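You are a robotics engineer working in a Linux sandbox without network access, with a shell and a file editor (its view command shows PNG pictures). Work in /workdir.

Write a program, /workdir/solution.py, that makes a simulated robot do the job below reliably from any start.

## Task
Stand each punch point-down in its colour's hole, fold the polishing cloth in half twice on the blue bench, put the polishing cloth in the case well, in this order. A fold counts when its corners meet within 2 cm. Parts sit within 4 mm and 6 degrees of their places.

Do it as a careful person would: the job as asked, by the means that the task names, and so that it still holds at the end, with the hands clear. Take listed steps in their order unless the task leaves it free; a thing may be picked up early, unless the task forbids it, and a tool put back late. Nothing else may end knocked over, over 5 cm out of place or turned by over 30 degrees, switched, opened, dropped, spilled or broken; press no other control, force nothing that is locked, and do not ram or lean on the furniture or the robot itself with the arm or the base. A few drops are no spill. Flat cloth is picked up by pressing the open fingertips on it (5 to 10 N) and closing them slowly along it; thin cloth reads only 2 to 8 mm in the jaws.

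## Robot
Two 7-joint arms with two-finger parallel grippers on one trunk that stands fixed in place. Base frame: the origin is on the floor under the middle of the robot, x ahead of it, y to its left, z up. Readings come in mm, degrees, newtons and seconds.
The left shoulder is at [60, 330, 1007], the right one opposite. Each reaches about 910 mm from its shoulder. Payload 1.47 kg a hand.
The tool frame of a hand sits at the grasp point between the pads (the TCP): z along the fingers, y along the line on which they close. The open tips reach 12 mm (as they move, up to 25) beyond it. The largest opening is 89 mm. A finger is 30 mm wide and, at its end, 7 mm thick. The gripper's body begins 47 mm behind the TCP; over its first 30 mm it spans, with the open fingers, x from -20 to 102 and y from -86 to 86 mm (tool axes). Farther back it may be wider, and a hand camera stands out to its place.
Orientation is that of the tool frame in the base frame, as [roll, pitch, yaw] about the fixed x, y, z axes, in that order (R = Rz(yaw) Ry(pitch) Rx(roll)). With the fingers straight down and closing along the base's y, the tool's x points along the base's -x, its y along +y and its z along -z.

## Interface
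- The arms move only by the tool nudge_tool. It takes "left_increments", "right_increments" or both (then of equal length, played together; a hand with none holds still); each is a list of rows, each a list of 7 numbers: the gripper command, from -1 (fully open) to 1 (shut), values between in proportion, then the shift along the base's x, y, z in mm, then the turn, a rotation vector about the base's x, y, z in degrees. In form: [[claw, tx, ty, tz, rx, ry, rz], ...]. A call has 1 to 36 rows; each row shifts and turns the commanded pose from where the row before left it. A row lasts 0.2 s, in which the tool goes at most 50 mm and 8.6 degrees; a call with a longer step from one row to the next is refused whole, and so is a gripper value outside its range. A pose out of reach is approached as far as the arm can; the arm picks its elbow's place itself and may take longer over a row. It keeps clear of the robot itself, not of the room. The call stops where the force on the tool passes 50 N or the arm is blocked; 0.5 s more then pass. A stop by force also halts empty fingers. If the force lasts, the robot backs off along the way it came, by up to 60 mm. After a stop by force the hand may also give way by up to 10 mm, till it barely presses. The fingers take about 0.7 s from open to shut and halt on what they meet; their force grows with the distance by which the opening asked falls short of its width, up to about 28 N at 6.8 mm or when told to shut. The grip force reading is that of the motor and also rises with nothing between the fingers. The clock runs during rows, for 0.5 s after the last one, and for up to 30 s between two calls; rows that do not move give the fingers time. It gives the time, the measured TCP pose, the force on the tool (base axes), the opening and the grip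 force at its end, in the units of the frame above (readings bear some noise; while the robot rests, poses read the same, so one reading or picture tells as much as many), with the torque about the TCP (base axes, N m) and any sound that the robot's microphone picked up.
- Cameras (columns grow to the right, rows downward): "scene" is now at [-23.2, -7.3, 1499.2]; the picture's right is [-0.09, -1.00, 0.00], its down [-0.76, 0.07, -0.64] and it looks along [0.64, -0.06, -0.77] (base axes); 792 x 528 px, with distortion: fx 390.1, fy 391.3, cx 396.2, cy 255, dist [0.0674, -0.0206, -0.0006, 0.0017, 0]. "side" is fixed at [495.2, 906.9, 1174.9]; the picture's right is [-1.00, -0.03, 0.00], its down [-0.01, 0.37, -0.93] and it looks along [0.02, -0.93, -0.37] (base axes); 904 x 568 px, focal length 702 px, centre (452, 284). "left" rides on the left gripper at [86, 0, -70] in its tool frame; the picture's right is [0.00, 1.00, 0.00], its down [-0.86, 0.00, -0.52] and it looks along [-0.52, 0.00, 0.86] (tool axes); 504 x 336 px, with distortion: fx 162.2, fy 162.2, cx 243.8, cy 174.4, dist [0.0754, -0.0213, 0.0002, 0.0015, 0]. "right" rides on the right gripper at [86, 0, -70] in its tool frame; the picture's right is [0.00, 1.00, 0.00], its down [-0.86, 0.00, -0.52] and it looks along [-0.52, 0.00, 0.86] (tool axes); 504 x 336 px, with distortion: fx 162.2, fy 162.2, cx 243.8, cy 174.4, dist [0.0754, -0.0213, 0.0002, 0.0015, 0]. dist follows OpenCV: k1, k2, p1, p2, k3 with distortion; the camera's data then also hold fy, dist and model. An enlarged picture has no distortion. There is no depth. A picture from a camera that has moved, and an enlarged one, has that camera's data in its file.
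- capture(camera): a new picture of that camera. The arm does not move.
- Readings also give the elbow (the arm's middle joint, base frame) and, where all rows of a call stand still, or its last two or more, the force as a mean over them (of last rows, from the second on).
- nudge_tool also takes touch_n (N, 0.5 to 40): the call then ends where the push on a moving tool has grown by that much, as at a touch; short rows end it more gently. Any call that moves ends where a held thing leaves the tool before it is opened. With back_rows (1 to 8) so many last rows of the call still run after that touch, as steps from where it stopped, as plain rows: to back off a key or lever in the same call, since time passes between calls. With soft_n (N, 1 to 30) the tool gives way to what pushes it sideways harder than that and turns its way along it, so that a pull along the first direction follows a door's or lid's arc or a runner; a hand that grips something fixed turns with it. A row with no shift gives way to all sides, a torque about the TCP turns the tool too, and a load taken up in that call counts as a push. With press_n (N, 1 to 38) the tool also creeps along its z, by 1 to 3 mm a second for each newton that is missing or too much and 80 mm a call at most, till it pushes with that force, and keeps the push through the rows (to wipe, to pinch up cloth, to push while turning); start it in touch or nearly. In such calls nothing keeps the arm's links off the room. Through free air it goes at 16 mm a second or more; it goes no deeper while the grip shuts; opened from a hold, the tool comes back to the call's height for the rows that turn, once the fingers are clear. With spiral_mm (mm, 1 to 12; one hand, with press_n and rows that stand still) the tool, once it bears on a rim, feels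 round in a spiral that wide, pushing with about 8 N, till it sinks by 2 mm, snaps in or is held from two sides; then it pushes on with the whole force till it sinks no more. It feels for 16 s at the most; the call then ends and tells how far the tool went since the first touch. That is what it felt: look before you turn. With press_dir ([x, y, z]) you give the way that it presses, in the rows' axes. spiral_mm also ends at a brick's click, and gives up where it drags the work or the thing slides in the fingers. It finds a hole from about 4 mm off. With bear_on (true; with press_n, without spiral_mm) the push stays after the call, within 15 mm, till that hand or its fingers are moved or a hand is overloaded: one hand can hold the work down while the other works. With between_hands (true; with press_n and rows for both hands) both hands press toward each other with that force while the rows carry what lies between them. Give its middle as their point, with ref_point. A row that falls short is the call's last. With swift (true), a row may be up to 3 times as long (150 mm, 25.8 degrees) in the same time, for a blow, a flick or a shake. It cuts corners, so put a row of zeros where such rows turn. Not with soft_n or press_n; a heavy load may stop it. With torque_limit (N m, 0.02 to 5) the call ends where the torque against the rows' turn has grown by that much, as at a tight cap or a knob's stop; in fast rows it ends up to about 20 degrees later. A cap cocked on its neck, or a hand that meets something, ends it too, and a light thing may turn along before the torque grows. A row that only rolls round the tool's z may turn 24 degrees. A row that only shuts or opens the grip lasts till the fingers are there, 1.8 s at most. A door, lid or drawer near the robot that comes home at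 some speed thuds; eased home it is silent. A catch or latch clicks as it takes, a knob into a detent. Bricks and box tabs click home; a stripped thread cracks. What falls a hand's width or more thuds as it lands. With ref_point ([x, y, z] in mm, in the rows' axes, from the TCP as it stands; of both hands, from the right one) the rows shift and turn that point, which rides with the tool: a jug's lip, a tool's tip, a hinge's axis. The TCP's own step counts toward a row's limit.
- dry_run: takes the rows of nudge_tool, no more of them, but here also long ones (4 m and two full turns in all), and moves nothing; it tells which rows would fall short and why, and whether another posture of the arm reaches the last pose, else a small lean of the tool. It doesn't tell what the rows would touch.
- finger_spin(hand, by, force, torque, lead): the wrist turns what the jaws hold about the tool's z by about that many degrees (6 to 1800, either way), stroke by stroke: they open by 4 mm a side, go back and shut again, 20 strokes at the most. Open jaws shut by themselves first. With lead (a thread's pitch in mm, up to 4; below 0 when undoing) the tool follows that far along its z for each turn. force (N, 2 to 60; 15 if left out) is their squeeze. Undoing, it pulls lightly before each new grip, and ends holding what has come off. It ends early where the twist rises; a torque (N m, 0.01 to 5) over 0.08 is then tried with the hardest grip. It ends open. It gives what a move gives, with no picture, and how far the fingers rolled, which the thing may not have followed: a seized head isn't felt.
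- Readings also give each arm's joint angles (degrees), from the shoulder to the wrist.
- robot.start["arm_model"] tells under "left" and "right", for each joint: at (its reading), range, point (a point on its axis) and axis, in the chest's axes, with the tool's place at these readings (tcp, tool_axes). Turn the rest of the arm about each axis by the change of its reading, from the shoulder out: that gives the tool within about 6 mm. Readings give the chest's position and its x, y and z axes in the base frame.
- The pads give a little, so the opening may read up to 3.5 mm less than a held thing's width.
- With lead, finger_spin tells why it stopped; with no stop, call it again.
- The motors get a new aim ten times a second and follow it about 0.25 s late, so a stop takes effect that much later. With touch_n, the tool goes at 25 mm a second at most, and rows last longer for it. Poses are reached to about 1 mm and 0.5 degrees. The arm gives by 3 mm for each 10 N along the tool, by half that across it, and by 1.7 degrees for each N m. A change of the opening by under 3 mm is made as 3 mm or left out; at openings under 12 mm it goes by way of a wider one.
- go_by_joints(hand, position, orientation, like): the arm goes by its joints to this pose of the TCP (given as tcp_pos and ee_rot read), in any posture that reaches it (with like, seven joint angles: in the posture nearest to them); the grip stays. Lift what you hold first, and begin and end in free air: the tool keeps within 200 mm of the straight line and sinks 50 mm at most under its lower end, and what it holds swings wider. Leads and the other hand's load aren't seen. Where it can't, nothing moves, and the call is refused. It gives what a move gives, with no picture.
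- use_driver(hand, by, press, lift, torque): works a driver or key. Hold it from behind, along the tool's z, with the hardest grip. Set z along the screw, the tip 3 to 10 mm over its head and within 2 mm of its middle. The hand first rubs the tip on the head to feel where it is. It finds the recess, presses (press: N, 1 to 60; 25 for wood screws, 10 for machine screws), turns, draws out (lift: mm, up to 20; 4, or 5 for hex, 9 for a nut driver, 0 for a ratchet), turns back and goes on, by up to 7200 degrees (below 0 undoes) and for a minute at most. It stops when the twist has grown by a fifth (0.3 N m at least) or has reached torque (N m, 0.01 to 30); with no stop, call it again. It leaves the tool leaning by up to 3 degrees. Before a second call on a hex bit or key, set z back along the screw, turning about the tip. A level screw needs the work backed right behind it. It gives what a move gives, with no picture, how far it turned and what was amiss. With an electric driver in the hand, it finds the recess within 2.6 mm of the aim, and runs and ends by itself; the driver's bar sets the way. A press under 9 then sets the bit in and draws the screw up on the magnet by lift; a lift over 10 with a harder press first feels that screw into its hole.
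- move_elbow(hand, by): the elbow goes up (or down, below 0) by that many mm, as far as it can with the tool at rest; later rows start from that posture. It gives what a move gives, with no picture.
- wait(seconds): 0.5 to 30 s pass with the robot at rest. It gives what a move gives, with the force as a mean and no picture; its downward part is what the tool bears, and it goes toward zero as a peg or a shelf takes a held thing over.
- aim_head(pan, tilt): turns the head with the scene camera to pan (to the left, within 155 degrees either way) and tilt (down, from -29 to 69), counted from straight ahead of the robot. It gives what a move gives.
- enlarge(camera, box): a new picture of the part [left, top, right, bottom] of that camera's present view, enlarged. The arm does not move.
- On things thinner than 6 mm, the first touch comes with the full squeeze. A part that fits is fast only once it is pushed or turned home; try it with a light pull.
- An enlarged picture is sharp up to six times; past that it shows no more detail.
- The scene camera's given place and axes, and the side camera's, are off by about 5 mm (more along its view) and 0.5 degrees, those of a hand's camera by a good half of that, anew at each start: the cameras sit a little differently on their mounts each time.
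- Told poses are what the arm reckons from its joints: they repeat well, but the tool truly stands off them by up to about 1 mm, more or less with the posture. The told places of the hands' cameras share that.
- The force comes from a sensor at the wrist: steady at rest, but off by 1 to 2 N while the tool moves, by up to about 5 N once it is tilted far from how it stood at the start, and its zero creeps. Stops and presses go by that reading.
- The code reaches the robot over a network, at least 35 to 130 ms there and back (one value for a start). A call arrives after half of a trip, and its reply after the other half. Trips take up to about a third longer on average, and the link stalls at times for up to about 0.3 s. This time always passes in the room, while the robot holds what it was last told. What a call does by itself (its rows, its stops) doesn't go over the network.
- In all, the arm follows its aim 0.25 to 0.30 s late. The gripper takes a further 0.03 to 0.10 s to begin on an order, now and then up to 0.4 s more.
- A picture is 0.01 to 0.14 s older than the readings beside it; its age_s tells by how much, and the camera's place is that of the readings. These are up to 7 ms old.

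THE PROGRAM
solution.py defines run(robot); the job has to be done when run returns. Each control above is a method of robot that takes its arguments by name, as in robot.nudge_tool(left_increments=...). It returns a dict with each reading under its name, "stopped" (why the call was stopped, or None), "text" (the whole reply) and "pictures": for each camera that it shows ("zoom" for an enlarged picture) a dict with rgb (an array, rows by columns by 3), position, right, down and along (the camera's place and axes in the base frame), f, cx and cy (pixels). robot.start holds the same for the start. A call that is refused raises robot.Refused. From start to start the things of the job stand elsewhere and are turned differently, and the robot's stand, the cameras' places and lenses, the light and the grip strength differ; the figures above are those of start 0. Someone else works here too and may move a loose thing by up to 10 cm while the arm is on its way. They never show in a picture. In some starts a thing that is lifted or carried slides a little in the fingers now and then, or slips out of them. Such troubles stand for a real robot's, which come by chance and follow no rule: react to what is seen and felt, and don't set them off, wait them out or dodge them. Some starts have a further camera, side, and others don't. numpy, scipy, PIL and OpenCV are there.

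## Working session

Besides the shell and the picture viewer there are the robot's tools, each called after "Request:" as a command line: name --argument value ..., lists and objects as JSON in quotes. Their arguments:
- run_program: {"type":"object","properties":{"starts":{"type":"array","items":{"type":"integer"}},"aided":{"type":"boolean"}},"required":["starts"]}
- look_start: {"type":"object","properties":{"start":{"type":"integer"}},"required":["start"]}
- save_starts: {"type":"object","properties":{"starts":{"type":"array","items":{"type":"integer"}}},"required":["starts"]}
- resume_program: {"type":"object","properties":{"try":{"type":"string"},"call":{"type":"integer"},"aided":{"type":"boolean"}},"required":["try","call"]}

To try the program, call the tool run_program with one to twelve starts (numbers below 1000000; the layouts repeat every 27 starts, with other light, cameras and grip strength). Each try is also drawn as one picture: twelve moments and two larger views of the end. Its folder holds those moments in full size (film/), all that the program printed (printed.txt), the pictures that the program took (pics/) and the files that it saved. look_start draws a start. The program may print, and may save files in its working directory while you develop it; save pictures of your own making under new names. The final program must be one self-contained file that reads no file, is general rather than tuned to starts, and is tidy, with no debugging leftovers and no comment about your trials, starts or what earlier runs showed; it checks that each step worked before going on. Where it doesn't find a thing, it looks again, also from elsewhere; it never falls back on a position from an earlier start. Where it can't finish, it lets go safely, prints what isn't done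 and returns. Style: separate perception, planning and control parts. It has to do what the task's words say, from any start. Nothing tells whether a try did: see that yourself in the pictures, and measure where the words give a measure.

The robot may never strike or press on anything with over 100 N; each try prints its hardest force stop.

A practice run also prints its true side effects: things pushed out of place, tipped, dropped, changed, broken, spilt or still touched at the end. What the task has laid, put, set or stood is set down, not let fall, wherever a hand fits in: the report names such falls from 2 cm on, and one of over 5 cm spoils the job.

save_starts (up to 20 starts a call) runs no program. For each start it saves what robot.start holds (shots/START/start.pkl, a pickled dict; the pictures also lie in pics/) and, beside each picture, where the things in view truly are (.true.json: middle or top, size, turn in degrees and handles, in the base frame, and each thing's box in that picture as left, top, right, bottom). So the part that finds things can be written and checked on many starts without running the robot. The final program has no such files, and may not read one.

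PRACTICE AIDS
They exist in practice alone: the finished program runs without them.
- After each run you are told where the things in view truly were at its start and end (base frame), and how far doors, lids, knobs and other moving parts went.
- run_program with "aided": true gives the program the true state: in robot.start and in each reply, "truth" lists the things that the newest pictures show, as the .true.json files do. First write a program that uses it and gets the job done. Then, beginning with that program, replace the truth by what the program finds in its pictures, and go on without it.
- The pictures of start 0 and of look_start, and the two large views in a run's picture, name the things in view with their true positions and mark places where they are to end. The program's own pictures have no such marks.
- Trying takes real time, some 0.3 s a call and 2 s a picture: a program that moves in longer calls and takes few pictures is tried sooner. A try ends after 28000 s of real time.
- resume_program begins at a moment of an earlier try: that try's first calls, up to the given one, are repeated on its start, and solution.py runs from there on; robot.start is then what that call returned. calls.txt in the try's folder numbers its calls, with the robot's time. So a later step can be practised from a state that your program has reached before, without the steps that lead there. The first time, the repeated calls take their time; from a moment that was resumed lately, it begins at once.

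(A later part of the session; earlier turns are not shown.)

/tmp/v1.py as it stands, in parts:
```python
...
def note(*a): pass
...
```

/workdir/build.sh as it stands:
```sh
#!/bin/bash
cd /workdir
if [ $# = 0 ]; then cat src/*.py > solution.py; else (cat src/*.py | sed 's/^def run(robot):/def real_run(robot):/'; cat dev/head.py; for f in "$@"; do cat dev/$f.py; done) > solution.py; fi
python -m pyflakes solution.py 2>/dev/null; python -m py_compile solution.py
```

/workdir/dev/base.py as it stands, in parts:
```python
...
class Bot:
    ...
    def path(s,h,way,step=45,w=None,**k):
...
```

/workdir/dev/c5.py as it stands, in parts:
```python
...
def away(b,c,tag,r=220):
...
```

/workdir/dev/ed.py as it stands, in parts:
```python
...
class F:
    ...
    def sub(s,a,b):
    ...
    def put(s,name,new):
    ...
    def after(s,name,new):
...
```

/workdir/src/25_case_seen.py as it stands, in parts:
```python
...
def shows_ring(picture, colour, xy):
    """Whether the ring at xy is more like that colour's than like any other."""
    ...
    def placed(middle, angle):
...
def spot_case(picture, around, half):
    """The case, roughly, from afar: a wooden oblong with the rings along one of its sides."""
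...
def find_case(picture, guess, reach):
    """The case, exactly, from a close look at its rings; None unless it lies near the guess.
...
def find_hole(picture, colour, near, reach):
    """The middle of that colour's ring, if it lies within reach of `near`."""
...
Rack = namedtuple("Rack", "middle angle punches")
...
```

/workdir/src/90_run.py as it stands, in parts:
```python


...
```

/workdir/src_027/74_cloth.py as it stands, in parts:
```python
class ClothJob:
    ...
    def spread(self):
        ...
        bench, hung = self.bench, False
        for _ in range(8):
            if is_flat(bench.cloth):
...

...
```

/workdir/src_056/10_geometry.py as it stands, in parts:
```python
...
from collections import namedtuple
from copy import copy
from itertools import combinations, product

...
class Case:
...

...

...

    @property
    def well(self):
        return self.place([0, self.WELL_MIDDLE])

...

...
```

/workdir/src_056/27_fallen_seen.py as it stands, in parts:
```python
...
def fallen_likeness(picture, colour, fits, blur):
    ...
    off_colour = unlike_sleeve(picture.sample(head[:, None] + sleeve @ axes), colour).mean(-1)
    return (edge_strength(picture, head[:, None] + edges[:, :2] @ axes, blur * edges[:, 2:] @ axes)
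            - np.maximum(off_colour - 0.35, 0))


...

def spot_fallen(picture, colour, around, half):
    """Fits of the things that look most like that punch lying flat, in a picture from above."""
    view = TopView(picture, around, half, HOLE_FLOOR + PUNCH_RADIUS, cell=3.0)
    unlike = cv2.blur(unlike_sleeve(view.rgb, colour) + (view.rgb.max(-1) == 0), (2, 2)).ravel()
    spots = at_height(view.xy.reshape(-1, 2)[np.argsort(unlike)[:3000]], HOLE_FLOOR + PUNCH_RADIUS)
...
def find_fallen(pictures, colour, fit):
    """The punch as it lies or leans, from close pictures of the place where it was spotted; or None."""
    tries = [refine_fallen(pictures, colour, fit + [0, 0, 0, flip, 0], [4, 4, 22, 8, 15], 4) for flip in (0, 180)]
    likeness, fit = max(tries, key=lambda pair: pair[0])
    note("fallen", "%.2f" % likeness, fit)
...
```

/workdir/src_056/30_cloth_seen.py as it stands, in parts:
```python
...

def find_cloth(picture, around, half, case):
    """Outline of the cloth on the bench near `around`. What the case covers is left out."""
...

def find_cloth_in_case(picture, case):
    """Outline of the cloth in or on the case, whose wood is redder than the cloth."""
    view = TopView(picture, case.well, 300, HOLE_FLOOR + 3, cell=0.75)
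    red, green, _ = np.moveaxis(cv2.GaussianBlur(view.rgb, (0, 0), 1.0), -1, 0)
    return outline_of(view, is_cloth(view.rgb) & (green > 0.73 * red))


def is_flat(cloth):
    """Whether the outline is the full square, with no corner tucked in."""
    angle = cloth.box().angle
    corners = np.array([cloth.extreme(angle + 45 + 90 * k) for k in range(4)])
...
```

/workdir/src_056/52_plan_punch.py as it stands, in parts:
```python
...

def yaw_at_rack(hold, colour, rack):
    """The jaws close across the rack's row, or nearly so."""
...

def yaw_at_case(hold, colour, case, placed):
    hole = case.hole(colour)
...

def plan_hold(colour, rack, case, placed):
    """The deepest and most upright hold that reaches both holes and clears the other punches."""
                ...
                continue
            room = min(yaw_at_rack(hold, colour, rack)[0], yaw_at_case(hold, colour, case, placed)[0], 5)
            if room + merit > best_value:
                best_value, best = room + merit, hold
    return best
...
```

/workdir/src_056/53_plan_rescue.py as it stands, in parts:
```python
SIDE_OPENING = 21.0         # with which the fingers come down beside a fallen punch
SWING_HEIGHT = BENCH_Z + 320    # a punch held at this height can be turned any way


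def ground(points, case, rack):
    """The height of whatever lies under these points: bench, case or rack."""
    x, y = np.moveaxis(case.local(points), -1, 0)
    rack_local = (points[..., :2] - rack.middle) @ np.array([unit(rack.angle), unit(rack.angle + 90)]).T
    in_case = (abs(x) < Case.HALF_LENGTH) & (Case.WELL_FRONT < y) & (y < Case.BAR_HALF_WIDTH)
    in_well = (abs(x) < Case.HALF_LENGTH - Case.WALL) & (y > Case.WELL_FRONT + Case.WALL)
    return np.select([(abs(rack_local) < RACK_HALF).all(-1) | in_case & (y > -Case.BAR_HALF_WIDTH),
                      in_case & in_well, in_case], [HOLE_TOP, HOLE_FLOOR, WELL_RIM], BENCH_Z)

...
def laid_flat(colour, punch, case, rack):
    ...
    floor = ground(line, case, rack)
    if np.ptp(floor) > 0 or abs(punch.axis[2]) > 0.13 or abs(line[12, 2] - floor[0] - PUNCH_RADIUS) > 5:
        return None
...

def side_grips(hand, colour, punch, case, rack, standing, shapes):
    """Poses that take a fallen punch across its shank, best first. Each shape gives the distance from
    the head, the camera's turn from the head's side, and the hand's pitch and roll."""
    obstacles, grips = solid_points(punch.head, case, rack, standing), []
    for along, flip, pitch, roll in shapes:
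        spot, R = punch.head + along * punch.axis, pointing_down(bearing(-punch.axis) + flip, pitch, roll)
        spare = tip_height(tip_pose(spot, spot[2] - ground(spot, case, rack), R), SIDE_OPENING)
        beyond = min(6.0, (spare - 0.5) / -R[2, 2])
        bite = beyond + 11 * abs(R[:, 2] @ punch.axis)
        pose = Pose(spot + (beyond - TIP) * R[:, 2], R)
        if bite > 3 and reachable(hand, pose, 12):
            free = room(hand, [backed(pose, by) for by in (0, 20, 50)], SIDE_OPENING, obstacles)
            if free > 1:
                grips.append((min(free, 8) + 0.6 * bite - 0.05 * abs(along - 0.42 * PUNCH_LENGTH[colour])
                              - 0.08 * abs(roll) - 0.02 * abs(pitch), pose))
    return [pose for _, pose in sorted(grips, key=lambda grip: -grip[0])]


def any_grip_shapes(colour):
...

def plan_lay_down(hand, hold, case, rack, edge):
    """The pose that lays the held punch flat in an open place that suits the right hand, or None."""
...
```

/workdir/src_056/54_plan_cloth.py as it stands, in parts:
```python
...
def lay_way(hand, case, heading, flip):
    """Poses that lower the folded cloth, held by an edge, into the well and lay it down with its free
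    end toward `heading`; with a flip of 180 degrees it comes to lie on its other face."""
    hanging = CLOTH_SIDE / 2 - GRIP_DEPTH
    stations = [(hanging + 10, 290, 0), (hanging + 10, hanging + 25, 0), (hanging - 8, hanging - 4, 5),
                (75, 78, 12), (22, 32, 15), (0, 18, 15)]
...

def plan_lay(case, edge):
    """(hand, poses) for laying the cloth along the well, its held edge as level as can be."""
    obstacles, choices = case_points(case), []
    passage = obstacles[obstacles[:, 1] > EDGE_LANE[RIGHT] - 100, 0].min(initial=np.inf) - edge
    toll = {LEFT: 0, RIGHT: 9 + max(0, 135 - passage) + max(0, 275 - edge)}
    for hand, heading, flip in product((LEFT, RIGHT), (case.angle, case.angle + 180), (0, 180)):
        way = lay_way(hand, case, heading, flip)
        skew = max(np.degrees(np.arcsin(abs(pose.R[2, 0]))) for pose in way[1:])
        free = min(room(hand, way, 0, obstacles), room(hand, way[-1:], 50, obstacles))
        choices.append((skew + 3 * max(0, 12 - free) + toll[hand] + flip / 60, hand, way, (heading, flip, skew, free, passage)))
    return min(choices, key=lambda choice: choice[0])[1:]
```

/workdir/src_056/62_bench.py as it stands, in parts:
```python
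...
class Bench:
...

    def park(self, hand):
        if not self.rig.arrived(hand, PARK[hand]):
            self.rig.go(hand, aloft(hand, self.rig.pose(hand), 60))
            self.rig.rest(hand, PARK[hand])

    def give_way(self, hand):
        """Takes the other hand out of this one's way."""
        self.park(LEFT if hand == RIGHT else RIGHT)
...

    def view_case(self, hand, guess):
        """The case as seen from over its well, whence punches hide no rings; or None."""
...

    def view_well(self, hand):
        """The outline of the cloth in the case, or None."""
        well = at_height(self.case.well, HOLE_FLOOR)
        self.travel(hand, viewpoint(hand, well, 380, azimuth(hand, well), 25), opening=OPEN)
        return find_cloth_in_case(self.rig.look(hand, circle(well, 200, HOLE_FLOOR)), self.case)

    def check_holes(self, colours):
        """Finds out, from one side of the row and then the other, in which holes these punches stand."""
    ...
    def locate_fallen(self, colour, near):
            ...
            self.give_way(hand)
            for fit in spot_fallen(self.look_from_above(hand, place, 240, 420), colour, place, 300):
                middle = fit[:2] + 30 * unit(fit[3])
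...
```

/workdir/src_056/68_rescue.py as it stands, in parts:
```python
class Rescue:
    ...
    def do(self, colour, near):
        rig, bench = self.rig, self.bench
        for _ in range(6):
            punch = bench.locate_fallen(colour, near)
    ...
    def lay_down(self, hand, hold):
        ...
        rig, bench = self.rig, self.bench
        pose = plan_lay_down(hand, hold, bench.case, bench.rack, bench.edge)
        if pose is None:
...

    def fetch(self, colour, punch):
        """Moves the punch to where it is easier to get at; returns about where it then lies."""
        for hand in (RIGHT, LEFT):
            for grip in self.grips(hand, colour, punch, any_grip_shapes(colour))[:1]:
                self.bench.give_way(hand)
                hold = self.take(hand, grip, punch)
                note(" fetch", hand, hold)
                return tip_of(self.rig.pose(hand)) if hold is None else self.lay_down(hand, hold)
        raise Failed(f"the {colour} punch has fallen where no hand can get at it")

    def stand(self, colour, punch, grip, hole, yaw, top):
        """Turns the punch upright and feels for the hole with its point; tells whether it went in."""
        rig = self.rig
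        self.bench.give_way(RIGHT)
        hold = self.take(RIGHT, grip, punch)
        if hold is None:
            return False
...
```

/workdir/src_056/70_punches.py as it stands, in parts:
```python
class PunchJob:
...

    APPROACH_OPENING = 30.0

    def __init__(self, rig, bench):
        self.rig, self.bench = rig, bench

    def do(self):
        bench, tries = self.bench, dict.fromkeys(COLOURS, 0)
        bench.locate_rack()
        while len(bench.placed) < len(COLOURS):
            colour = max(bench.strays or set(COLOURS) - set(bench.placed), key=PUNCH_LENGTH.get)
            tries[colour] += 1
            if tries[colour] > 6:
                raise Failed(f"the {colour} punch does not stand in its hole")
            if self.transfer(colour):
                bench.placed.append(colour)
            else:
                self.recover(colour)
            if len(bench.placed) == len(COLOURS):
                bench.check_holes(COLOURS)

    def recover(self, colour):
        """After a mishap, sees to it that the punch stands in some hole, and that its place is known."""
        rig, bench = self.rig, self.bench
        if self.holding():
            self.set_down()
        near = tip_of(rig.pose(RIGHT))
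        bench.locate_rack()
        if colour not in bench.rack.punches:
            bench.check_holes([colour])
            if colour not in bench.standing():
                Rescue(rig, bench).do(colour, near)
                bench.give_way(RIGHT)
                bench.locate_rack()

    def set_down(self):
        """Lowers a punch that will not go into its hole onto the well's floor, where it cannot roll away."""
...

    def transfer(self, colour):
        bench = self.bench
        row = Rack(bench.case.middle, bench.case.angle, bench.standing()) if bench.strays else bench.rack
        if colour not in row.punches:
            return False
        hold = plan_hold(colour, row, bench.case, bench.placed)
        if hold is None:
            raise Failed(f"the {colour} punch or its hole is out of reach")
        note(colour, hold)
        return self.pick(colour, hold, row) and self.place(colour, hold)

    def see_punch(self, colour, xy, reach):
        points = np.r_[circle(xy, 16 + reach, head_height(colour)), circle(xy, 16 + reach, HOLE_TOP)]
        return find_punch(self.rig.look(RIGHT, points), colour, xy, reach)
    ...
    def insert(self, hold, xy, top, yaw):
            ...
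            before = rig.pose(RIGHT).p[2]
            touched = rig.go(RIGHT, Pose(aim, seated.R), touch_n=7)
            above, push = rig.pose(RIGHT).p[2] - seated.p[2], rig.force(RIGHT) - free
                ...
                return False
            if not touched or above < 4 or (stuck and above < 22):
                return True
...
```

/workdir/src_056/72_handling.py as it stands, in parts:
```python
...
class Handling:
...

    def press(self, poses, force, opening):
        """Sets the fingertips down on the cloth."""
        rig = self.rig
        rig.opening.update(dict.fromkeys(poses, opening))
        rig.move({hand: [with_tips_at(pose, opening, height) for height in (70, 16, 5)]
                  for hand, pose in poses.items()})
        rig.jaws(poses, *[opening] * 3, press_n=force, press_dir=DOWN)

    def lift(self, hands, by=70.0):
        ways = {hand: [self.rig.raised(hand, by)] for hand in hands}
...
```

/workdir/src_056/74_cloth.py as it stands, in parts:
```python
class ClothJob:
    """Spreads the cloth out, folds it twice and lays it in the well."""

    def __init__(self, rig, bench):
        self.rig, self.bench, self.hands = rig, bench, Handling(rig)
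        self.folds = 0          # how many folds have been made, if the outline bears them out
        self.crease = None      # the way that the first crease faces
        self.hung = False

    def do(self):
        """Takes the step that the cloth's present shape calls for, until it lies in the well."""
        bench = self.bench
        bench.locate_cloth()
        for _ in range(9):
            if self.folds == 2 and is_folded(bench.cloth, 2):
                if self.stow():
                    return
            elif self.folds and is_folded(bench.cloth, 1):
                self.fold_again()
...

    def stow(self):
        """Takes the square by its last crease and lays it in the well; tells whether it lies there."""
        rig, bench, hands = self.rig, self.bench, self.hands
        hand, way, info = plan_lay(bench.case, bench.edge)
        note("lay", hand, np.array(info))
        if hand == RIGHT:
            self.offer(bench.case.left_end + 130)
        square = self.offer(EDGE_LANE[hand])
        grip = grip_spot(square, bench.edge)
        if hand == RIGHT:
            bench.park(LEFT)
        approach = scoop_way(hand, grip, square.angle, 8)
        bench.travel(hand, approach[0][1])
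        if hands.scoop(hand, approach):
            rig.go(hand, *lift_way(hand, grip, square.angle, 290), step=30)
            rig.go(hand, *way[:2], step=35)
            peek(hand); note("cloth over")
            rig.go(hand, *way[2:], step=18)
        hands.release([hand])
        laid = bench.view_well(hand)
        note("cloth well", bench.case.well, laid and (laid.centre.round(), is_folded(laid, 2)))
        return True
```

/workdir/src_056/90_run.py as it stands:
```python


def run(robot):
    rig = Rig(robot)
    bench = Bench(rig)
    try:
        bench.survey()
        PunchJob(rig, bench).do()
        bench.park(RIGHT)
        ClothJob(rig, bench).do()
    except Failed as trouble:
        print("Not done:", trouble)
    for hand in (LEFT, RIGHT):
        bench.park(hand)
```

```bash
cd /workdir; python - <<'E'
import sys; sys.path.insert(0,'dev')
from ed import F
with F('10') as f:
    f.sub('''    @property
    def left_end(self):''','''    def beyond_well(self, xy):
        """How far points lie outside the well's walls; below zero inside."""
        half = [self.HALF_LENGTH - self.WALL, -self.BAR_HALF_WIDTH - self.WELL_MIDDLE]
        return (np.abs(self.local(xy) - [0, self.WELL_MIDDLE]) - half).max(-1)

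    def beyond_case(self, xy):
        """How far points lie outside the case; below zero inside."""
        middle = (self.WELL_FRONT + self.BAR_HALF_WIDTH) / 2
        return (np.abs(self.local(xy) - [0, middle]) - [self.HALF_LENGTH, self.BAR_HALF_WIDTH - middle]).max(-1)

    @property
    def left_end(self):''')
with F('27') as f:
    f.sub('''    return (edge_strength(picture, head[:, None] + edges[:, :2] @ axes, blur * edges[:, 2:] @ axes)
            - np.maximum(off_colour - 0.35, 0))''','''    sunk = BENCH_Z - np.minimum(head[:, 2], head[:, 2] + PUNCH_LENGTH[colour] * axis[:, 2])
    return (edge_strength(picture, head[:, None] + edges[:, :2] @ axes, blur * edges[:, 2:] @ axes)
            - np.maximum(off_colour - 0.35, 0) - np.maximum(sunk, 0) / 50)''')
    f.sub('def spot_fallen(picture, colour, around, half):','def spot_fallen(picture, colour, around, half, edge):')
    f.sub('''unlike = cv2.blur(unlike_sleeve(view.rgb, colour) + (view.rgb.max(-1) == 0), (2, 2)).ravel()''',
          '''unseen = (view.rgb.max(-1) == 0) | (view.xy[..., 0] < edge)
    unlike = cv2.blur(unlike_sleeve(view.rgb, colour) + unseen, (2, 2)).ravel()''')
    f.sub('''    tries = [refine_fallen(pictures, colour, fit + [0, 0, 0, flip, 0], [4, 4, 22, 8, 15], 4) for flip in (0, 180)]
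''','''    level = np.r_[fit[:2], HOLE_FLOOR + PUNCH_RADIUS, fit[3], 0]
    tries = [refine_fallen(pictures, colour, start + [0, 0, 0, flip, 0], spread, 4)
             for start, spread in ((fit, [4, 4, 22, 8, 15]), (level, [8, 8, 5, 6, 2])) for flip in (0, 180)]
''')
with F('30') as f:
    f.put('find_cloth','''
def hidden_by(solid, picture, view, z):
    """Mask of what a convex solid covers of the view, which is drawn at height z."""
    drop = (solid[:, 2:] - z) / (picture.position[2] - solid[:, 2:])
    return view.inside(solid[:, :2] + drop * (solid[:, :2] - picture.position[:2]))


def find_cloth(picture, around, half, case):
    """Outline of the cloth on the bench near `around`. What the case covers is left out."""
    view = TopView(picture, around, half, BENCH_Z + 2, cell=max(0.5, half / 400))
    solid = np.r_[at_height(case.corners, BENCH_Z + 2), at_height(case.corners, WELL_RIM),
                  at_height(case.bar, HOLE_TOP)]
    covered = ndimage.binary_dilation(hidden_by(solid, picture, view, BENCH_Z + 2), iterations=int(5 / view.cell))
    return outline_of(view, is_cloth(view.rgb) & ~covered)
''')
    f.put('find_cloth_in_case','''
def find_cloth_in_case(picture, case):
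    """Outline of the cloth if it lies in or on the case, whose wood is redder; else None."""
    view = TopView(picture, case.well, 300, HOLE_FLOOR + 4, cell=0.75)
    red, green, _ = np.moveaxis(cv2.GaussianBlur(view.rgb, (0, 0), 1.0), -1, 0)
    mask = is_cloth(view.rgb) & (green > 0.73 * red)
    label = np.r_[at_height(case.bar[2:], HOLE_FLOOR + 4), at_height(case.bar[2:], HOLE_TOP)]
    cloth = outline_of(view, mask & ~hidden_by(label, picture, view, HOLE_FLOOR + 4))
    return cloth if cloth is not None and case.beyond_case(cloth.points).min() < -12 else None
''')
with F('52') as f:
    f.put('yaw_at_rack','''
def yaw_at_rack(hold, colour, rack, obstacles):
    """The jaws close across the rack's row, or nearly so."""
    along = nearest(rack.angle, azimuth(RIGHT, rack.punches[colour]), 180)
    return best_yaw(hold, colour, rack.punches[colour], obstacles, along + np.arange(-20, 21, 10))
''')
    f.put('yaw_at_case','''
def yaw_at_case(hold, colour, case, obstacles):
    return best_yaw(hold, colour, case.hole(colour), obstacles, case.angle + np.arange(0, 360, 7.5))
''')
    f.sub('def plan_hold(colour, rack, case, placed):','def plan_hold(colour, rack, case, obstacles):')
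    f.sub('min(yaw_at_rack(hold, colour, rack)[0], yaw_at_case(hold, colour, case, placed)[0], 5)\n            if room + merit > best_value:\n                best_value, best = room + merit, hold',
          'min(yaw_at_rack(hold, colour, rack, obstacles)[0], yaw_at_case(hold, colour, case, obstacles)[0], 5)\n            if free + merit > best_value:\n                best_value, best = free + merit, hold')
    f.sub('            room = min(yaw_at_rack','            free = min(yaw_at_rack')
with F('53') as f:
    f.sub('SWING_HEIGHT = BENCH_Z + 320 ','RAKE_OPENING = 16.0\nSWING_HEIGHT = BENCH_Z + 320 ')
    f.put('ground','''
def ground(points, case, rack):
    """The height of whatever lies under these points: bench, case or rack."""
    rack_local = (points[..., :2] - rack.middle) @ np.array([unit(rack.angle), unit(rack.angle + 90)]).T
    in_case, behind_well = case.beyond_case(points) < 0, case.local(points)[..., 1] > -Case.BAR_HALF_WIDTH
    return np.select([(abs(rack_local) < RACK_HALF).all(-1) | in_case & behind_well, case.beyond_well(points) < 0, in_case],
                     [HOLE_TOP, HOLE_FLOOR, WELL_RIM], BENCH_Z)
''')
    f.sub('floor[0] - PUNCH_RADIUS) > 5','floor[0] - PUNCH_RADIUS) > 9')
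    f.put('side_grips','''
def side_grips(hand, colour, punch, case, rack, standing, shapes):
    """Poses that take a fallen punch across its shank, best first. Each shape gives the distance from
    the head, the camera's turn from the head's side, and the hand's pitch and roll."""
    obstacles, grips = solid_points(punch.head, case, rack, standing), []
    for along, flip, pitch, roll in shapes:
        spot, R = punch.head + along * punch.axis, pointing_down(bearing(-punch.axis) + flip, pitch, roll)
        spare = tip_height(tip_pose(spot, spot[2] - ground(spot, case, rack), R), SIDE_OPENING)
        beyond, slant = min(6.0, (spare - 0.5) / -R[2, 2]), abs(R[:, 2] @ punch.axis)
        bite = beyond + 11 * slant
        pose = Pose(spot + (beyond - TIP) * R[:, 2], R)
        if bite > 3 and slant < 0.7 and reachable(hand, pose, 12):
            free = room(hand, [backed(pose, by) for by in (0, 20, 50)], SIDE_OPENING, obstacles)
            if free > 1:
                grips.append((min(free, 8) + min(bite, 5) - 0.08 * abs(along - 0.42 * PUNCH_LENGTH[colour])
                              - 0.08 * abs(roll) - 3 * slant, pose))
    return [pose for _, pose in sorted(grips, key=lambda grip: -grip[0])]
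''')
    f.after('hold_of','''
def plan_rake(hand, colour, punch, case, rack, standing):
    """(pose, way out) for a punch that lies too near a wall to be gripped, or None. The fingers slant so
    that one tip comes down between the two; the way out leads off from the wall."""
    obstacles, rakes = solid_points(punch.head, case, rack, standing), []
    for along, flip, pitch, roll in product(np.linspace(15, PUNCH_LENGTH[colour] - 45, 5), (0, 180), (-12, 0, 12, 25), (-22, 22)):
        spot, yaw = punch.head + along * punch.axis, bearing(punch.axis) + flip
        pose = with_tips_at(tip_pose(spot, 0, pointing_down(yaw, pitch, roll)), RAKE_OPENING,
                            max(spot[2] - PUNCH_RADIUS, ground(spot, case, rack)) - BENCH_Z)
        out = at_height(-50 * np.sign(roll) * unit(yaw + 90), 0)
        way = [backed(pose, 50), pose, Pose(pose.p + out, pose.R)]
        if all(reachable(hand, pose, 12) for pose in way):
            free = room(hand, [Pose(pose.p + 0.08 * out, pose.R) for pose in way], RAKE_OPENING, obstacles)
            rakes.append((min(free, 6) - 0.02 * abs(along - 50) - 0.03 * abs(pitch), free, pose, out))
    return max((rake for rake in rakes if rake[1] > 1), key=lambda rake: rake[0], default=[None] * 4)[2:]
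''')
    f.put('plan_lay_down','''
def plan_lay_down(hand, hold, case, rack, standing, edge):
    """The pose that lays the held punch flat in an open place that suits the right hand, or None."""
    grid = np.array(list(product(np.arange(edge + 150, 800, 30), np.arange(rack.middle[1] - 170, 500, 30))))
    around = grid[:, None] + np.concatenate([circle([0, 0], radius, 0, 24)[:, :2] for radius in (0, 40, 80, 120)])
    grid = grid[ground(around, case, rack).max(1) == BENCH_Z]
    pitch = wrap(hold.pitch + 90, 180)
    for spot in grid[np.argsort(np.abs(np.linalg.norm(grid - SHOULDER[RIGHT][:2], axis=1) - 470))]:
        for swivel in (70, -70):
            yaw = azimuth(RIGHT, spot) + swivel + (180 if hold.pitch < 0 else 0)
            pose = with_tips_at(tip_pose(spot, 0, pointing_down(yaw, pitch)), 12, 0)
            if reachable(hand, pose, 40) and clearance(pose, 30, solid_points(spot, case, rack, standing)) > 25:
                return pose
    return None
''')
with F('54') as f:
    f.put('plan_lay','''
def plan_lay(case, edge):
    """(hand, heading, flip) for laying the cloth along the well, its held edge as level as can be."""
    obstacles, choices = case_points(case), []
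    passage = obstacles[obstacles[:, 1] > EDGE_LANE[RIGHT] - 100, 0].min(initial=np.inf) - edge
    toll = {LEFT: 0, RIGHT: 9 + max(0, 135 - passage) + max(0, 275 - edge)}
    for hand, heading, flip in product((LEFT, RIGHT), (0, 180), (0, 180)):
        way = lay_way(hand, case, heading, flip)
        skew = max(np.degrees(np.arcsin(abs(pose.R[2, 0]))) for pose in way[1:])
        free = min(room(hand, way, 0, obstacles), room(hand, way[-1:], 50, obstacles))
        choices.append((skew + 3 * max(0, 12 - free) + toll[hand] + flip / 60, hand, heading, flip))
    return min(choices)[1:]


def plan_fetch(cloth, case):
    """(hand, pose) for pinching cloth that lies in or on the case, where its support is level; or None."""
    grid = cloth.centre + pattern_grid(150, 150, 25).reshape(-1, 2)
    inset = np.array([cv2.pointPolygonTest(cloth.points.astype(np.float32), tuple(xy), True) for xy in grid])
    level = np.maximum(-case.beyond_well(grid), case.beyond_case(grid))
    obstacles = case_points(case)
    for spot in grid[np.argsort(-np.minimum(inset, level - 15))[:12]]:
        for most, hand, swivel in product((25, 50), (LEFT, RIGHT), sorted(range(-120, 121, 20), key=abs)):
            pose = pitched(hand, spot, HOLE_FLOOR - BENCH_Z, azimuth(hand, spot) + swivel)
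            if lean_of(pose.R) < most and room(hand, [pose], PINCH_OPENING, obstacles) > 8:
                return hand, pose
    return None
''')
    f.sub('''    end toward `heading`; with a flip of 180 degrees it comes to lie on its other face."""
    hanging = CLOTH_SIDE / 2 - GRIP_DEPTH
''','''    end toward `heading` (in the case's frame); with a flip of 180 degrees it comes to lie on its other face."""
    hanging, heading = CLOTH_SIDE / 2 - GRIP_DEPTH, case.angle + heading
''')
with F('62') as f:
    f.put('park','''
    def park(self, hand):
        rig = self.rig
        if not rig.arrived(hand, PARK[hand]):
            rig.go(hand, aloft(hand, rig.pose(hand), 130 if rig.holds_punch(hand) else 60))
            rig.rest(hand, PARK[hand])
''')
    f.put('view_case','''
    def look_into(self, hand, case):
        """A picture from over the well, whence neither the bar nor the punches hide anything."""
        return self.look_from_above(hand, case.place([0, -94]), 240, 400, -50 * case.axes[1], opening=None)

    def view_case(self, hand, guess):
        """The case, if it lies near the guess."""
        for _ in range(2):
            picture = self.look_into(hand, guess)
            spotted = spot_case(picture, guess.well, 130)
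            if spotted is None or length(spotted.middle - guess.middle) < 40:
                break
            guess = spotted
        return spotted and find_case(picture, spotted, 12)

    def glance_at_case(self, hand):
        """Notes, from where the hand stands, whether the case has been moved."""
        picture = self.rig.look(hand, circle(self.case.well, 300, WELL_RIM))
        spotted = spot_case(picture, self.case.well, 130)
        found = spotted and find_case(picture, spotted, 12)
        note(" glance", found and found.middle - self.case.middle)
        self.case = found or self.case
''')
    f.put('view_well','''
    def view_well(self, hand):
        """The outline of the cloth in or on the case, or None."""
        self.give_way(hand)
        self.locate_case(hand)
        return find_cloth_in_case(self.look_into(hand, self.case), self.case)
''')
    f.sub('colour, place, 300):','colour, place, 300, self.edge):')
with F('68') as f:
    f.put('take','''
    def lower(self, hand, pose, opening):
        """Brings the fingers down to the pose by feel; tells whether they got there."""
        rig = self.rig
        self.bench.give_way(hand)
        if self.bench.travel(hand, backed(pose, 50), opening):
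            rig.go(hand, backed(pose, -1), touch_n=5)
        note(" lower", rig.pose(hand).p - pose.p, rig.force(hand))
        return rig.arrived(hand, pose, 4)

    def take(self, hand, grip, punch):
        """Comes down round the punch, shuts the jaws and lifts; returns the hold, or None."""
        rig = self.rig
        if self.lower(hand, grip, SIDE_OPENING):
            rig.jaws([hand], 0)
        hold = hold_of(rig.pose(hand), punch)
        rig.go(hand, backed(rig.pose(hand), 30), aloft(hand, grip), step=25)
        note(" took", rig.width(hand))
        return hold if rig.holds_punch(hand) else None

    def rake(self, hand, pose, out):
        """Draws the punch away from a wall."""
        rig = self.rig
        self.lower(hand, pose, RAKE_OPENING)
        if rig.arrived(hand, pose, 8):
            rig.jaws([hand], 0)
            note(" rake", rig.width(hand))
            rig.go(hand, Pose(rig.pose(hand).p + out, pose.R), touch_n=10)
            rig.jaws([hand], RAKE_OPENING, RAKE_OPENING)
        rig.go(hand, backed(rig.pose(hand), 50))
''')
    f.sub('bench.case, bench.rack, bench.edge)','bench.case, bench.rack, bench.standing(), bench.edge)')
    f.put('fetch','''
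    def fetch(self, colour, punch):
        """Moves the punch to where it is easier to get at; returns about where it then lies."""
        rig, bench = self.rig, self.bench
        for hand in (RIGHT, LEFT):
            for grip in self.grips(hand, colour, punch, any_grip_shapes(colour))[:1]:
                hold = self.take(hand, grip, punch)
                note(" fetch", hand, hold)
                return tip_of(grip) if hold is None else self.lay_down(hand, hold)
        for hand in (RIGHT, LEFT):
            pose, out = plan_rake(hand, colour, punch, bench.case, bench.rack, bench.standing())
            if pose is not None:
                self.rake(hand, pose, out)
                return tip_of(rig.pose(hand))
        raise Failed(f"the {colour} punch has fallen where no hand can get at it")
''')
    f.sub('''        self.bench.give_way(RIGHT)
        hold = self.take(RIGHT''','''        hold = self.take(RIGHT''')
    f.sub('for _ in range(6):','for _ in range(8):')
with F('70') as f:
    f.sub('''    APPROACH_OPENING = 30.0
''','''    APPROACH_OPENING = 30.0
    MOST_TRIES = 6
''')
    f.sub('''        self.rig, self.bench = rig, bench
''','''        self.rig, self.bench = rig, bench
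        self.tries = dict.fromkeys(COLOURS, 0)
''')
    f.put('do','''
    def do(self):
        """Goes on until every punch has been seen in its hole, or has been given up."""
        bench = self.bench
        bench.locate_rack()
        while (colour := self.next_colour()) is not None:
            self.tries[colour] += 1
            try:
                if self.transfer(colour):
                    bench.placed.append(colour)
                else:
                    self.recover(colour)
            except Failed as trouble:
                print("Trouble:", trouble)
                self.tries[colour] = self.MOST_TRIES
                self.let_go()
            if self.next_colour() is None:
                bench.check_holes(COLOURS)

    def next_colour(self):
        """Punches in wrong holes come first, those whose own holes are free foremost; then the longest."""
        bench = self.bench
        waiting = [colour for colour in COLOURS if colour not in bench.placed and self.tries[colour] < self.MOST_TRIES]
        return max(waiting, default=None, key=lambda colour: (
            all(length(xy - bench.case.hole(colour)) > 10 for xy in bench.strays.values()),
            colour in bench.strays, PUNCH_LENGTH[colour]))
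''')
    f.put('recover','''
    def recover(self, colour):
        """After a mishap, sees to it that the punch stands in some hole, and that its place is known."""
        rig, bench = self.rig, self.bench
        self.let_go()
        near = tip_of(rig.pose(RIGHT))
        bench.locate_rack()
        if colour not in bench.rack.punches:
            bench.check_holes([colour])
            if colour not in bench.standing():
                Rescue(rig, bench).do(colour, near)
                bench.park(LEFT)
                bench.park(RIGHT)
                bench.locate_rack()
''')
    f.put('set_down','''
    def let_go(self):
        """Lowers a punch that is still in a hand onto the well's floor, where it cannot roll away."""
        rig = self.rig
        for hand in filter(rig.holds_punch, (LEFT, RIGHT)):
            above = leaning(hand, self.bench.case.well, SWING_HEIGHT - BENCH_Z - 40, rig.pose(hand).R)
            rig.go(hand, rig.raised(hand, above.p[2] - rig.pose(hand).p[2]), above, Pose(above.p - [0, 0, 130], above.R))
            rig.go(hand, rig.raised(hand, -150), touch_n=5)
            rig.jaws([hand], 40)
''')
    f.put('transfer','''
    def transfer(self, colour):
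        bench = self.bench
        row = Rack(bench.case.middle, bench.case.angle, bench.strays) if colour in bench.strays else bench.rack
        if colour not in row.punches:
            return False
        others = punch_points({other: xy for other, xy in bench.standing().items() if other != colour})
        hold = plan_hold(colour, row, bench.case, others)
        if hold is None:
            raise Failed(f"the {colour} punch or its hole is out of reach")
        note(colour, hold)
        return self.pick(colour, hold, row.punches[colour], yaw_at_rack(hold, colour, row, others)[1]) and self.place(colour, hold)
''')
    f.put('pick','''
    def pick(self, colour, hold, near, yaw):
        """Takes the punch that stands near that place, and lifts it clear."""
        rig, top = self.rig, head_height(colour)
        if not self.bench.travel(RIGHT, hold.pose(near, top + hold.depth + 15, yaw), opening=self.APPROACH_OPENING):
            self.bench.park(RIGHT)
            return False
        xy = self.see_punch(colour, near, 7)
        note(" hover", None if xy is None else xy - near)
        if xy is None:
            return False
        grasp, clear = hold.pose(xy, top, yaw), hold.pose(xy, CARRY_HEIGHT + PUNCH_LENGTH[colour], yaw)
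        rig.go(RIGHT, hold.pose(xy, top + hold.depth + 5, yaw), grasp, touch_n=8)
        if not rig.arrived(RIGHT, grasp, 3):
            return False
        rig.jaws([RIGHT], 0)
        if self.holding():
            rig.go(RIGHT, clear, step=25)
        if not rig.arrived(RIGHT, clear, 6):
            rig.go(RIGHT, grasp, step=25) if self.holding() else None
            rig.jaws([RIGHT], FINGER_ROOM)
            return False
        for row in (self.bench.rack.punches, self.bench.strays):
            row.pop(colour, None)
        return self.holding()
'''.replace('''            rig.go(RIGHT, grasp, step=25) if self.holding() else None
''','''            if self.holding():
                rig.go(RIGHT, grasp, touch_n=8)
'''))
    f.put('place','''
    def carry(self, colour, hold, yaw):
        """Takes the punch to above its hole; tells whether the arm got there."""
        rig, bench, case = self.rig, self.bench, self.bench.case
        route = carry_route(hold.axis(rig.pose(RIGHT)), case.hole(colour),
                            [bench.rack[:2], (case.middle, case.angle)], bench.standing().values())
        yaws = [yaw_of(rig.pose(RIGHT).R)] * (len(route) > 2) + [yaw] * len(route)
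        way = [hold.pose(xy, CARRY_HEIGHT + PUNCH_LENGTH[colour], y) for xy, y in zip(route, yaws)]
        rig.go(RIGHT, *way, step=35)
        return rig.arrived(RIGHT, way[-1], 5)

    def place(self, colour, hold):
        """Stands the held punch in its hole; tells whether it is then seen there."""
        rig, bench, top, just_located = self.rig, self.bench, head_height(colour), False
        for _ in range(5):
            near = bench.case.hole(colour)
            yaw = yaw_at_case(hold, colour, bench.case, punch_points(bench.standing()))[1]
            if yaw is None:
                return False
            arrived = self.carry(colour, hold, yaw)
            if not self.holding():
                return False
            if not arrived:
                note("carry short", colour)
                bench.park(RIGHT)
                continue
            picture = rig.look(RIGHT, circle(near, 32, HOLE_TOP))
            hole = find_hole(picture, colour, near, 9)
            note(" over", None if hole is None else hole - near, colour)
            if hole is None or not (just_located or shows_ring(picture, colour, hole)):
                bench.locate_case(RIGHT)
                rig.go(RIGHT, hold.pose(bench.case.hole(colour), SWING_HEIGHT, yaw))
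                just_located = True
            elif self.insert(hold, hole, top, yaw):
                rig.jaws([RIGHT], FINGER_ROOM)
                rig.go(RIGHT, hold.pose(hole, top + hold.depth + 25, yaw), step=30)
                bench.case = Case(bench.case.middle + hole - near, bench.case.angle)
                seen = self.see_punch(colour, hole, 5)
                note(" done", None if seen is None else seen - hole, colour)
                return seen is not None
            else:
                rig.go(RIGHT, hold.pose(hole, CARRY_HEIGHT + PUNCH_LENGTH[colour], yaw), step=25)
        return False
''')
    f.sub('''            touched = rig.go(RIGHT, Pose(aim, seated.R), touch_n=7)''','''            rig.go(RIGHT, Pose(aim, seated.R), touch_n=7)''')
    f.sub('if not touched or above < 4 or','if above < 4 or')
with F('72') as f:
    f.put('press','''
    def press(self, poses, force, opening):
        """Sets the fingertips down on the cloth."""
        rig = self.rig
        rig.opening.update(dict.fromkeys(poses, opening))
        rig.move({hand: [with_tips_at(pose, opening, height) for height in (70, 16, 5)]
                  for hand, pose in poses.items()})
        rig.jaws(poses, *[opening] * 3, press_n=force, press_dir=DOWN)
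''')
    f.put('pinch','''
    def gather(self, poses):
        """Gathers flat cloth between the pressing fingertips."""
        rig = self.rig
        openings = np.linspace(PINCH_OPENING, RIDGE_WIDTH, 10)
        swung = np.maximum(np.diff(tip_reach(openings)), 0)
        rig.play({hand: [[opening, *(pose.R @ [0.4 * (-1) ** i, 0, -out]), 0, 0, 0]
                         for i, (opening, out) in enumerate(zip(openings[1:], swung))]
                  for hand, pose in poses.items()}, press_n=6, press_dir=DOWN)
        rig.play({hand: [[opening, 0, 0, up, 0, 0, 0] for opening, up in ((RIDGE_WIDTH, 2.5), (0, 0.5), (0, 0.5))]
                  for hand in poses})
        return self.squeeze(poses)

    def pinch(self, poses):
        """Pinches up cloth that lies flat on the bench."""
        self.press(poses, 6, PINCH_OPENING)
        return self.gather(poses)

    def pinch_by_feel(self, hand, pose):
        """Pinches up cloth whose height is not known."""
        self.rig.go(hand, with_tips_at(pose, PINCH_OPENING, 0), touch_n=5)
        self.rig.jaws([hand], *[PINCH_OPENING] * 3, press_n=6, press_dir=DOWN)
        return self.gather({hand: pose})
''')
with F('74') as f:
    f.sub('for _ in range(9):','for _ in range(self.MOST_STEPS):')
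    f.sub('''lays it in the well."""

    def __init__''','''lays it in the well."""

    MOST_STEPS = 24

    def __init__''')
    f.sub('''        bench.locate_cloth()
        for _ in range(self''','''        bench.locate_case(LEFT)
        bench.locate_cloth()
        for _ in range(self''')
    f.sub('''                if self.stow():
                    return
''','''                if self.is_stowed(self.stow()):
                    return
''')
    f.put('stow','''
    def stow(self):
        """Takes the square by its last crease and lays it in the well; returns the hand that did."""
        rig, bench, hands = self.rig, self.bench, self.hands
        hand, *manner = plan_lay(bench.case, bench.edge)
        note("lay", hand, manner)
        if hand == RIGHT:
            self.offer(bench.case.left_end + 130)
        square = self.offer(EDGE_LANE[hand])
        grip = grip_spot(square, bench.edge)
        bench.give_way(hand)
        approach = scoop_way(hand, grip, square.angle, 8)
        if bench.travel(hand, approach[0][1]) and hands.scoop(hand, approach):
            rig.go(hand, *lift_way(hand, grip, square.angle, 290), lay_way(hand, bench.case, *manner)[0], step=30)
            bench.glance_at_case(hand)
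            way = lay_way(hand, bench.case, *manner)
            if hands.holds(hand) and bench.travel(hand, way[0]):
                rig.go(hand, way[1], step=35)
                rig.go(hand, *way[2:], step=18)
            if not rig.arrived(hand, way[-1]):
                self.let_go()
        hands.release([hand])
        return hand

    def is_stowed(self, hand):
        """Whether the cloth lies folded in the well. If not, it is brought back to the bench and found there."""
        bench = self.bench
        for attempt in range(4):
            cloth = bench.view_well(hand)
            note("cloth well", bench.case.well, cloth and (cloth.centre.round(), float(bench.case.beyond_well(cloth.points).max())))
            if cloth is None:
                break
            if attempt == 0 and is_folded(cloth, 2) and bench.case.beyond_well(cloth.points).max() < 4:
                return True
            self.fetch(cloth)
        bench.give_way(LEFT)
        bench.locate_cloth()
        return False

    def fetch(self, cloth):
        """Lifts the cloth out of the case."""
        rig, bench = self.rig, self.bench
        plan = plan_fetch(cloth, bench.case)
        if plan is None:
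            raise Failed("the cloth lies badly in the case, where no hand can get at it")
        hand, pose = plan
        bench.give_way(hand)
        if bench.travel(hand, with_tips_at(pose, PINCH_OPENING, 80), PINCH_OPENING) and self.hands.pinch_by_feel(hand, pose):
            rig.go(hand, aloft(hand, pose, 200), step=30)
            self.let_go()
        self.hands.release([hand])

    def let_go(self):
        """Lowers cloth that hangs from a hand onto the open bench."""
        rig, bench = self.rig, self.bench
        spot = np.array([bench.edge + DRAWN_TO[0], bench.case.left_end + 170])
        for hand in (LEFT, RIGHT):
            if rig.opening[hand] == 0 and self.hands.holds(hand):
                R = pointing_down(azimuth(hand, spot))
                rig.go(hand, aloft(hand, rig.pose(hand), 150), *[leaning(hand, spot, height, R) for height in (335, 25)], step=35)
                self.hands.release([hand])
''')
open('src/90_run.py','w').write('''

def run(robot):
    rig = Rig(robot)
    bench = Bench(rig)
    punches, cloth = PunchJob(rig, bench), ClothJob(rig, bench)
    stowed = False
    try:
        bench.survey()
        punches.do()
        bench.park(RIGHT)
        cloth.do()
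        stowed = True
    except (Failed, robot.Refused) as trouble:
        print("Trouble:", trouble)
        with suppress(robot.Refused):
            (cloth if cloth.begun else punches).let_go()
    for hand in (LEFT, RIGHT):
        with suppress(robot.Refused):
            bench.park(hand)
    undone = [f"the {colour} punch is not in its hole" for colour in COLOURS if colour not in bench.placed]
    undone += [] if stowed else ["the cloth does not lie folded in the well"]
    print("Not done: " + "; ".join(undone) if undone else "Done.")
''')
with F('10') as f: f.sub('from copy import copy\n','from contextlib import suppress\nfrom copy import copy\n')
with F('74') as f:
    f.sub('''        self.hung = False

    def do''','''        self.hung = False       # whether the last step was a hanging
        self.begun = False

    def do''')
    f.sub('''        bench = self.bench
        bench.locate_case(LEFT)''','''        bench, self.begun = self.bench, True
        bench.locate_case(LEFT)''')
E
./build.sh all; grep -n "peek" src/*.py
```

```text
(no output)
```

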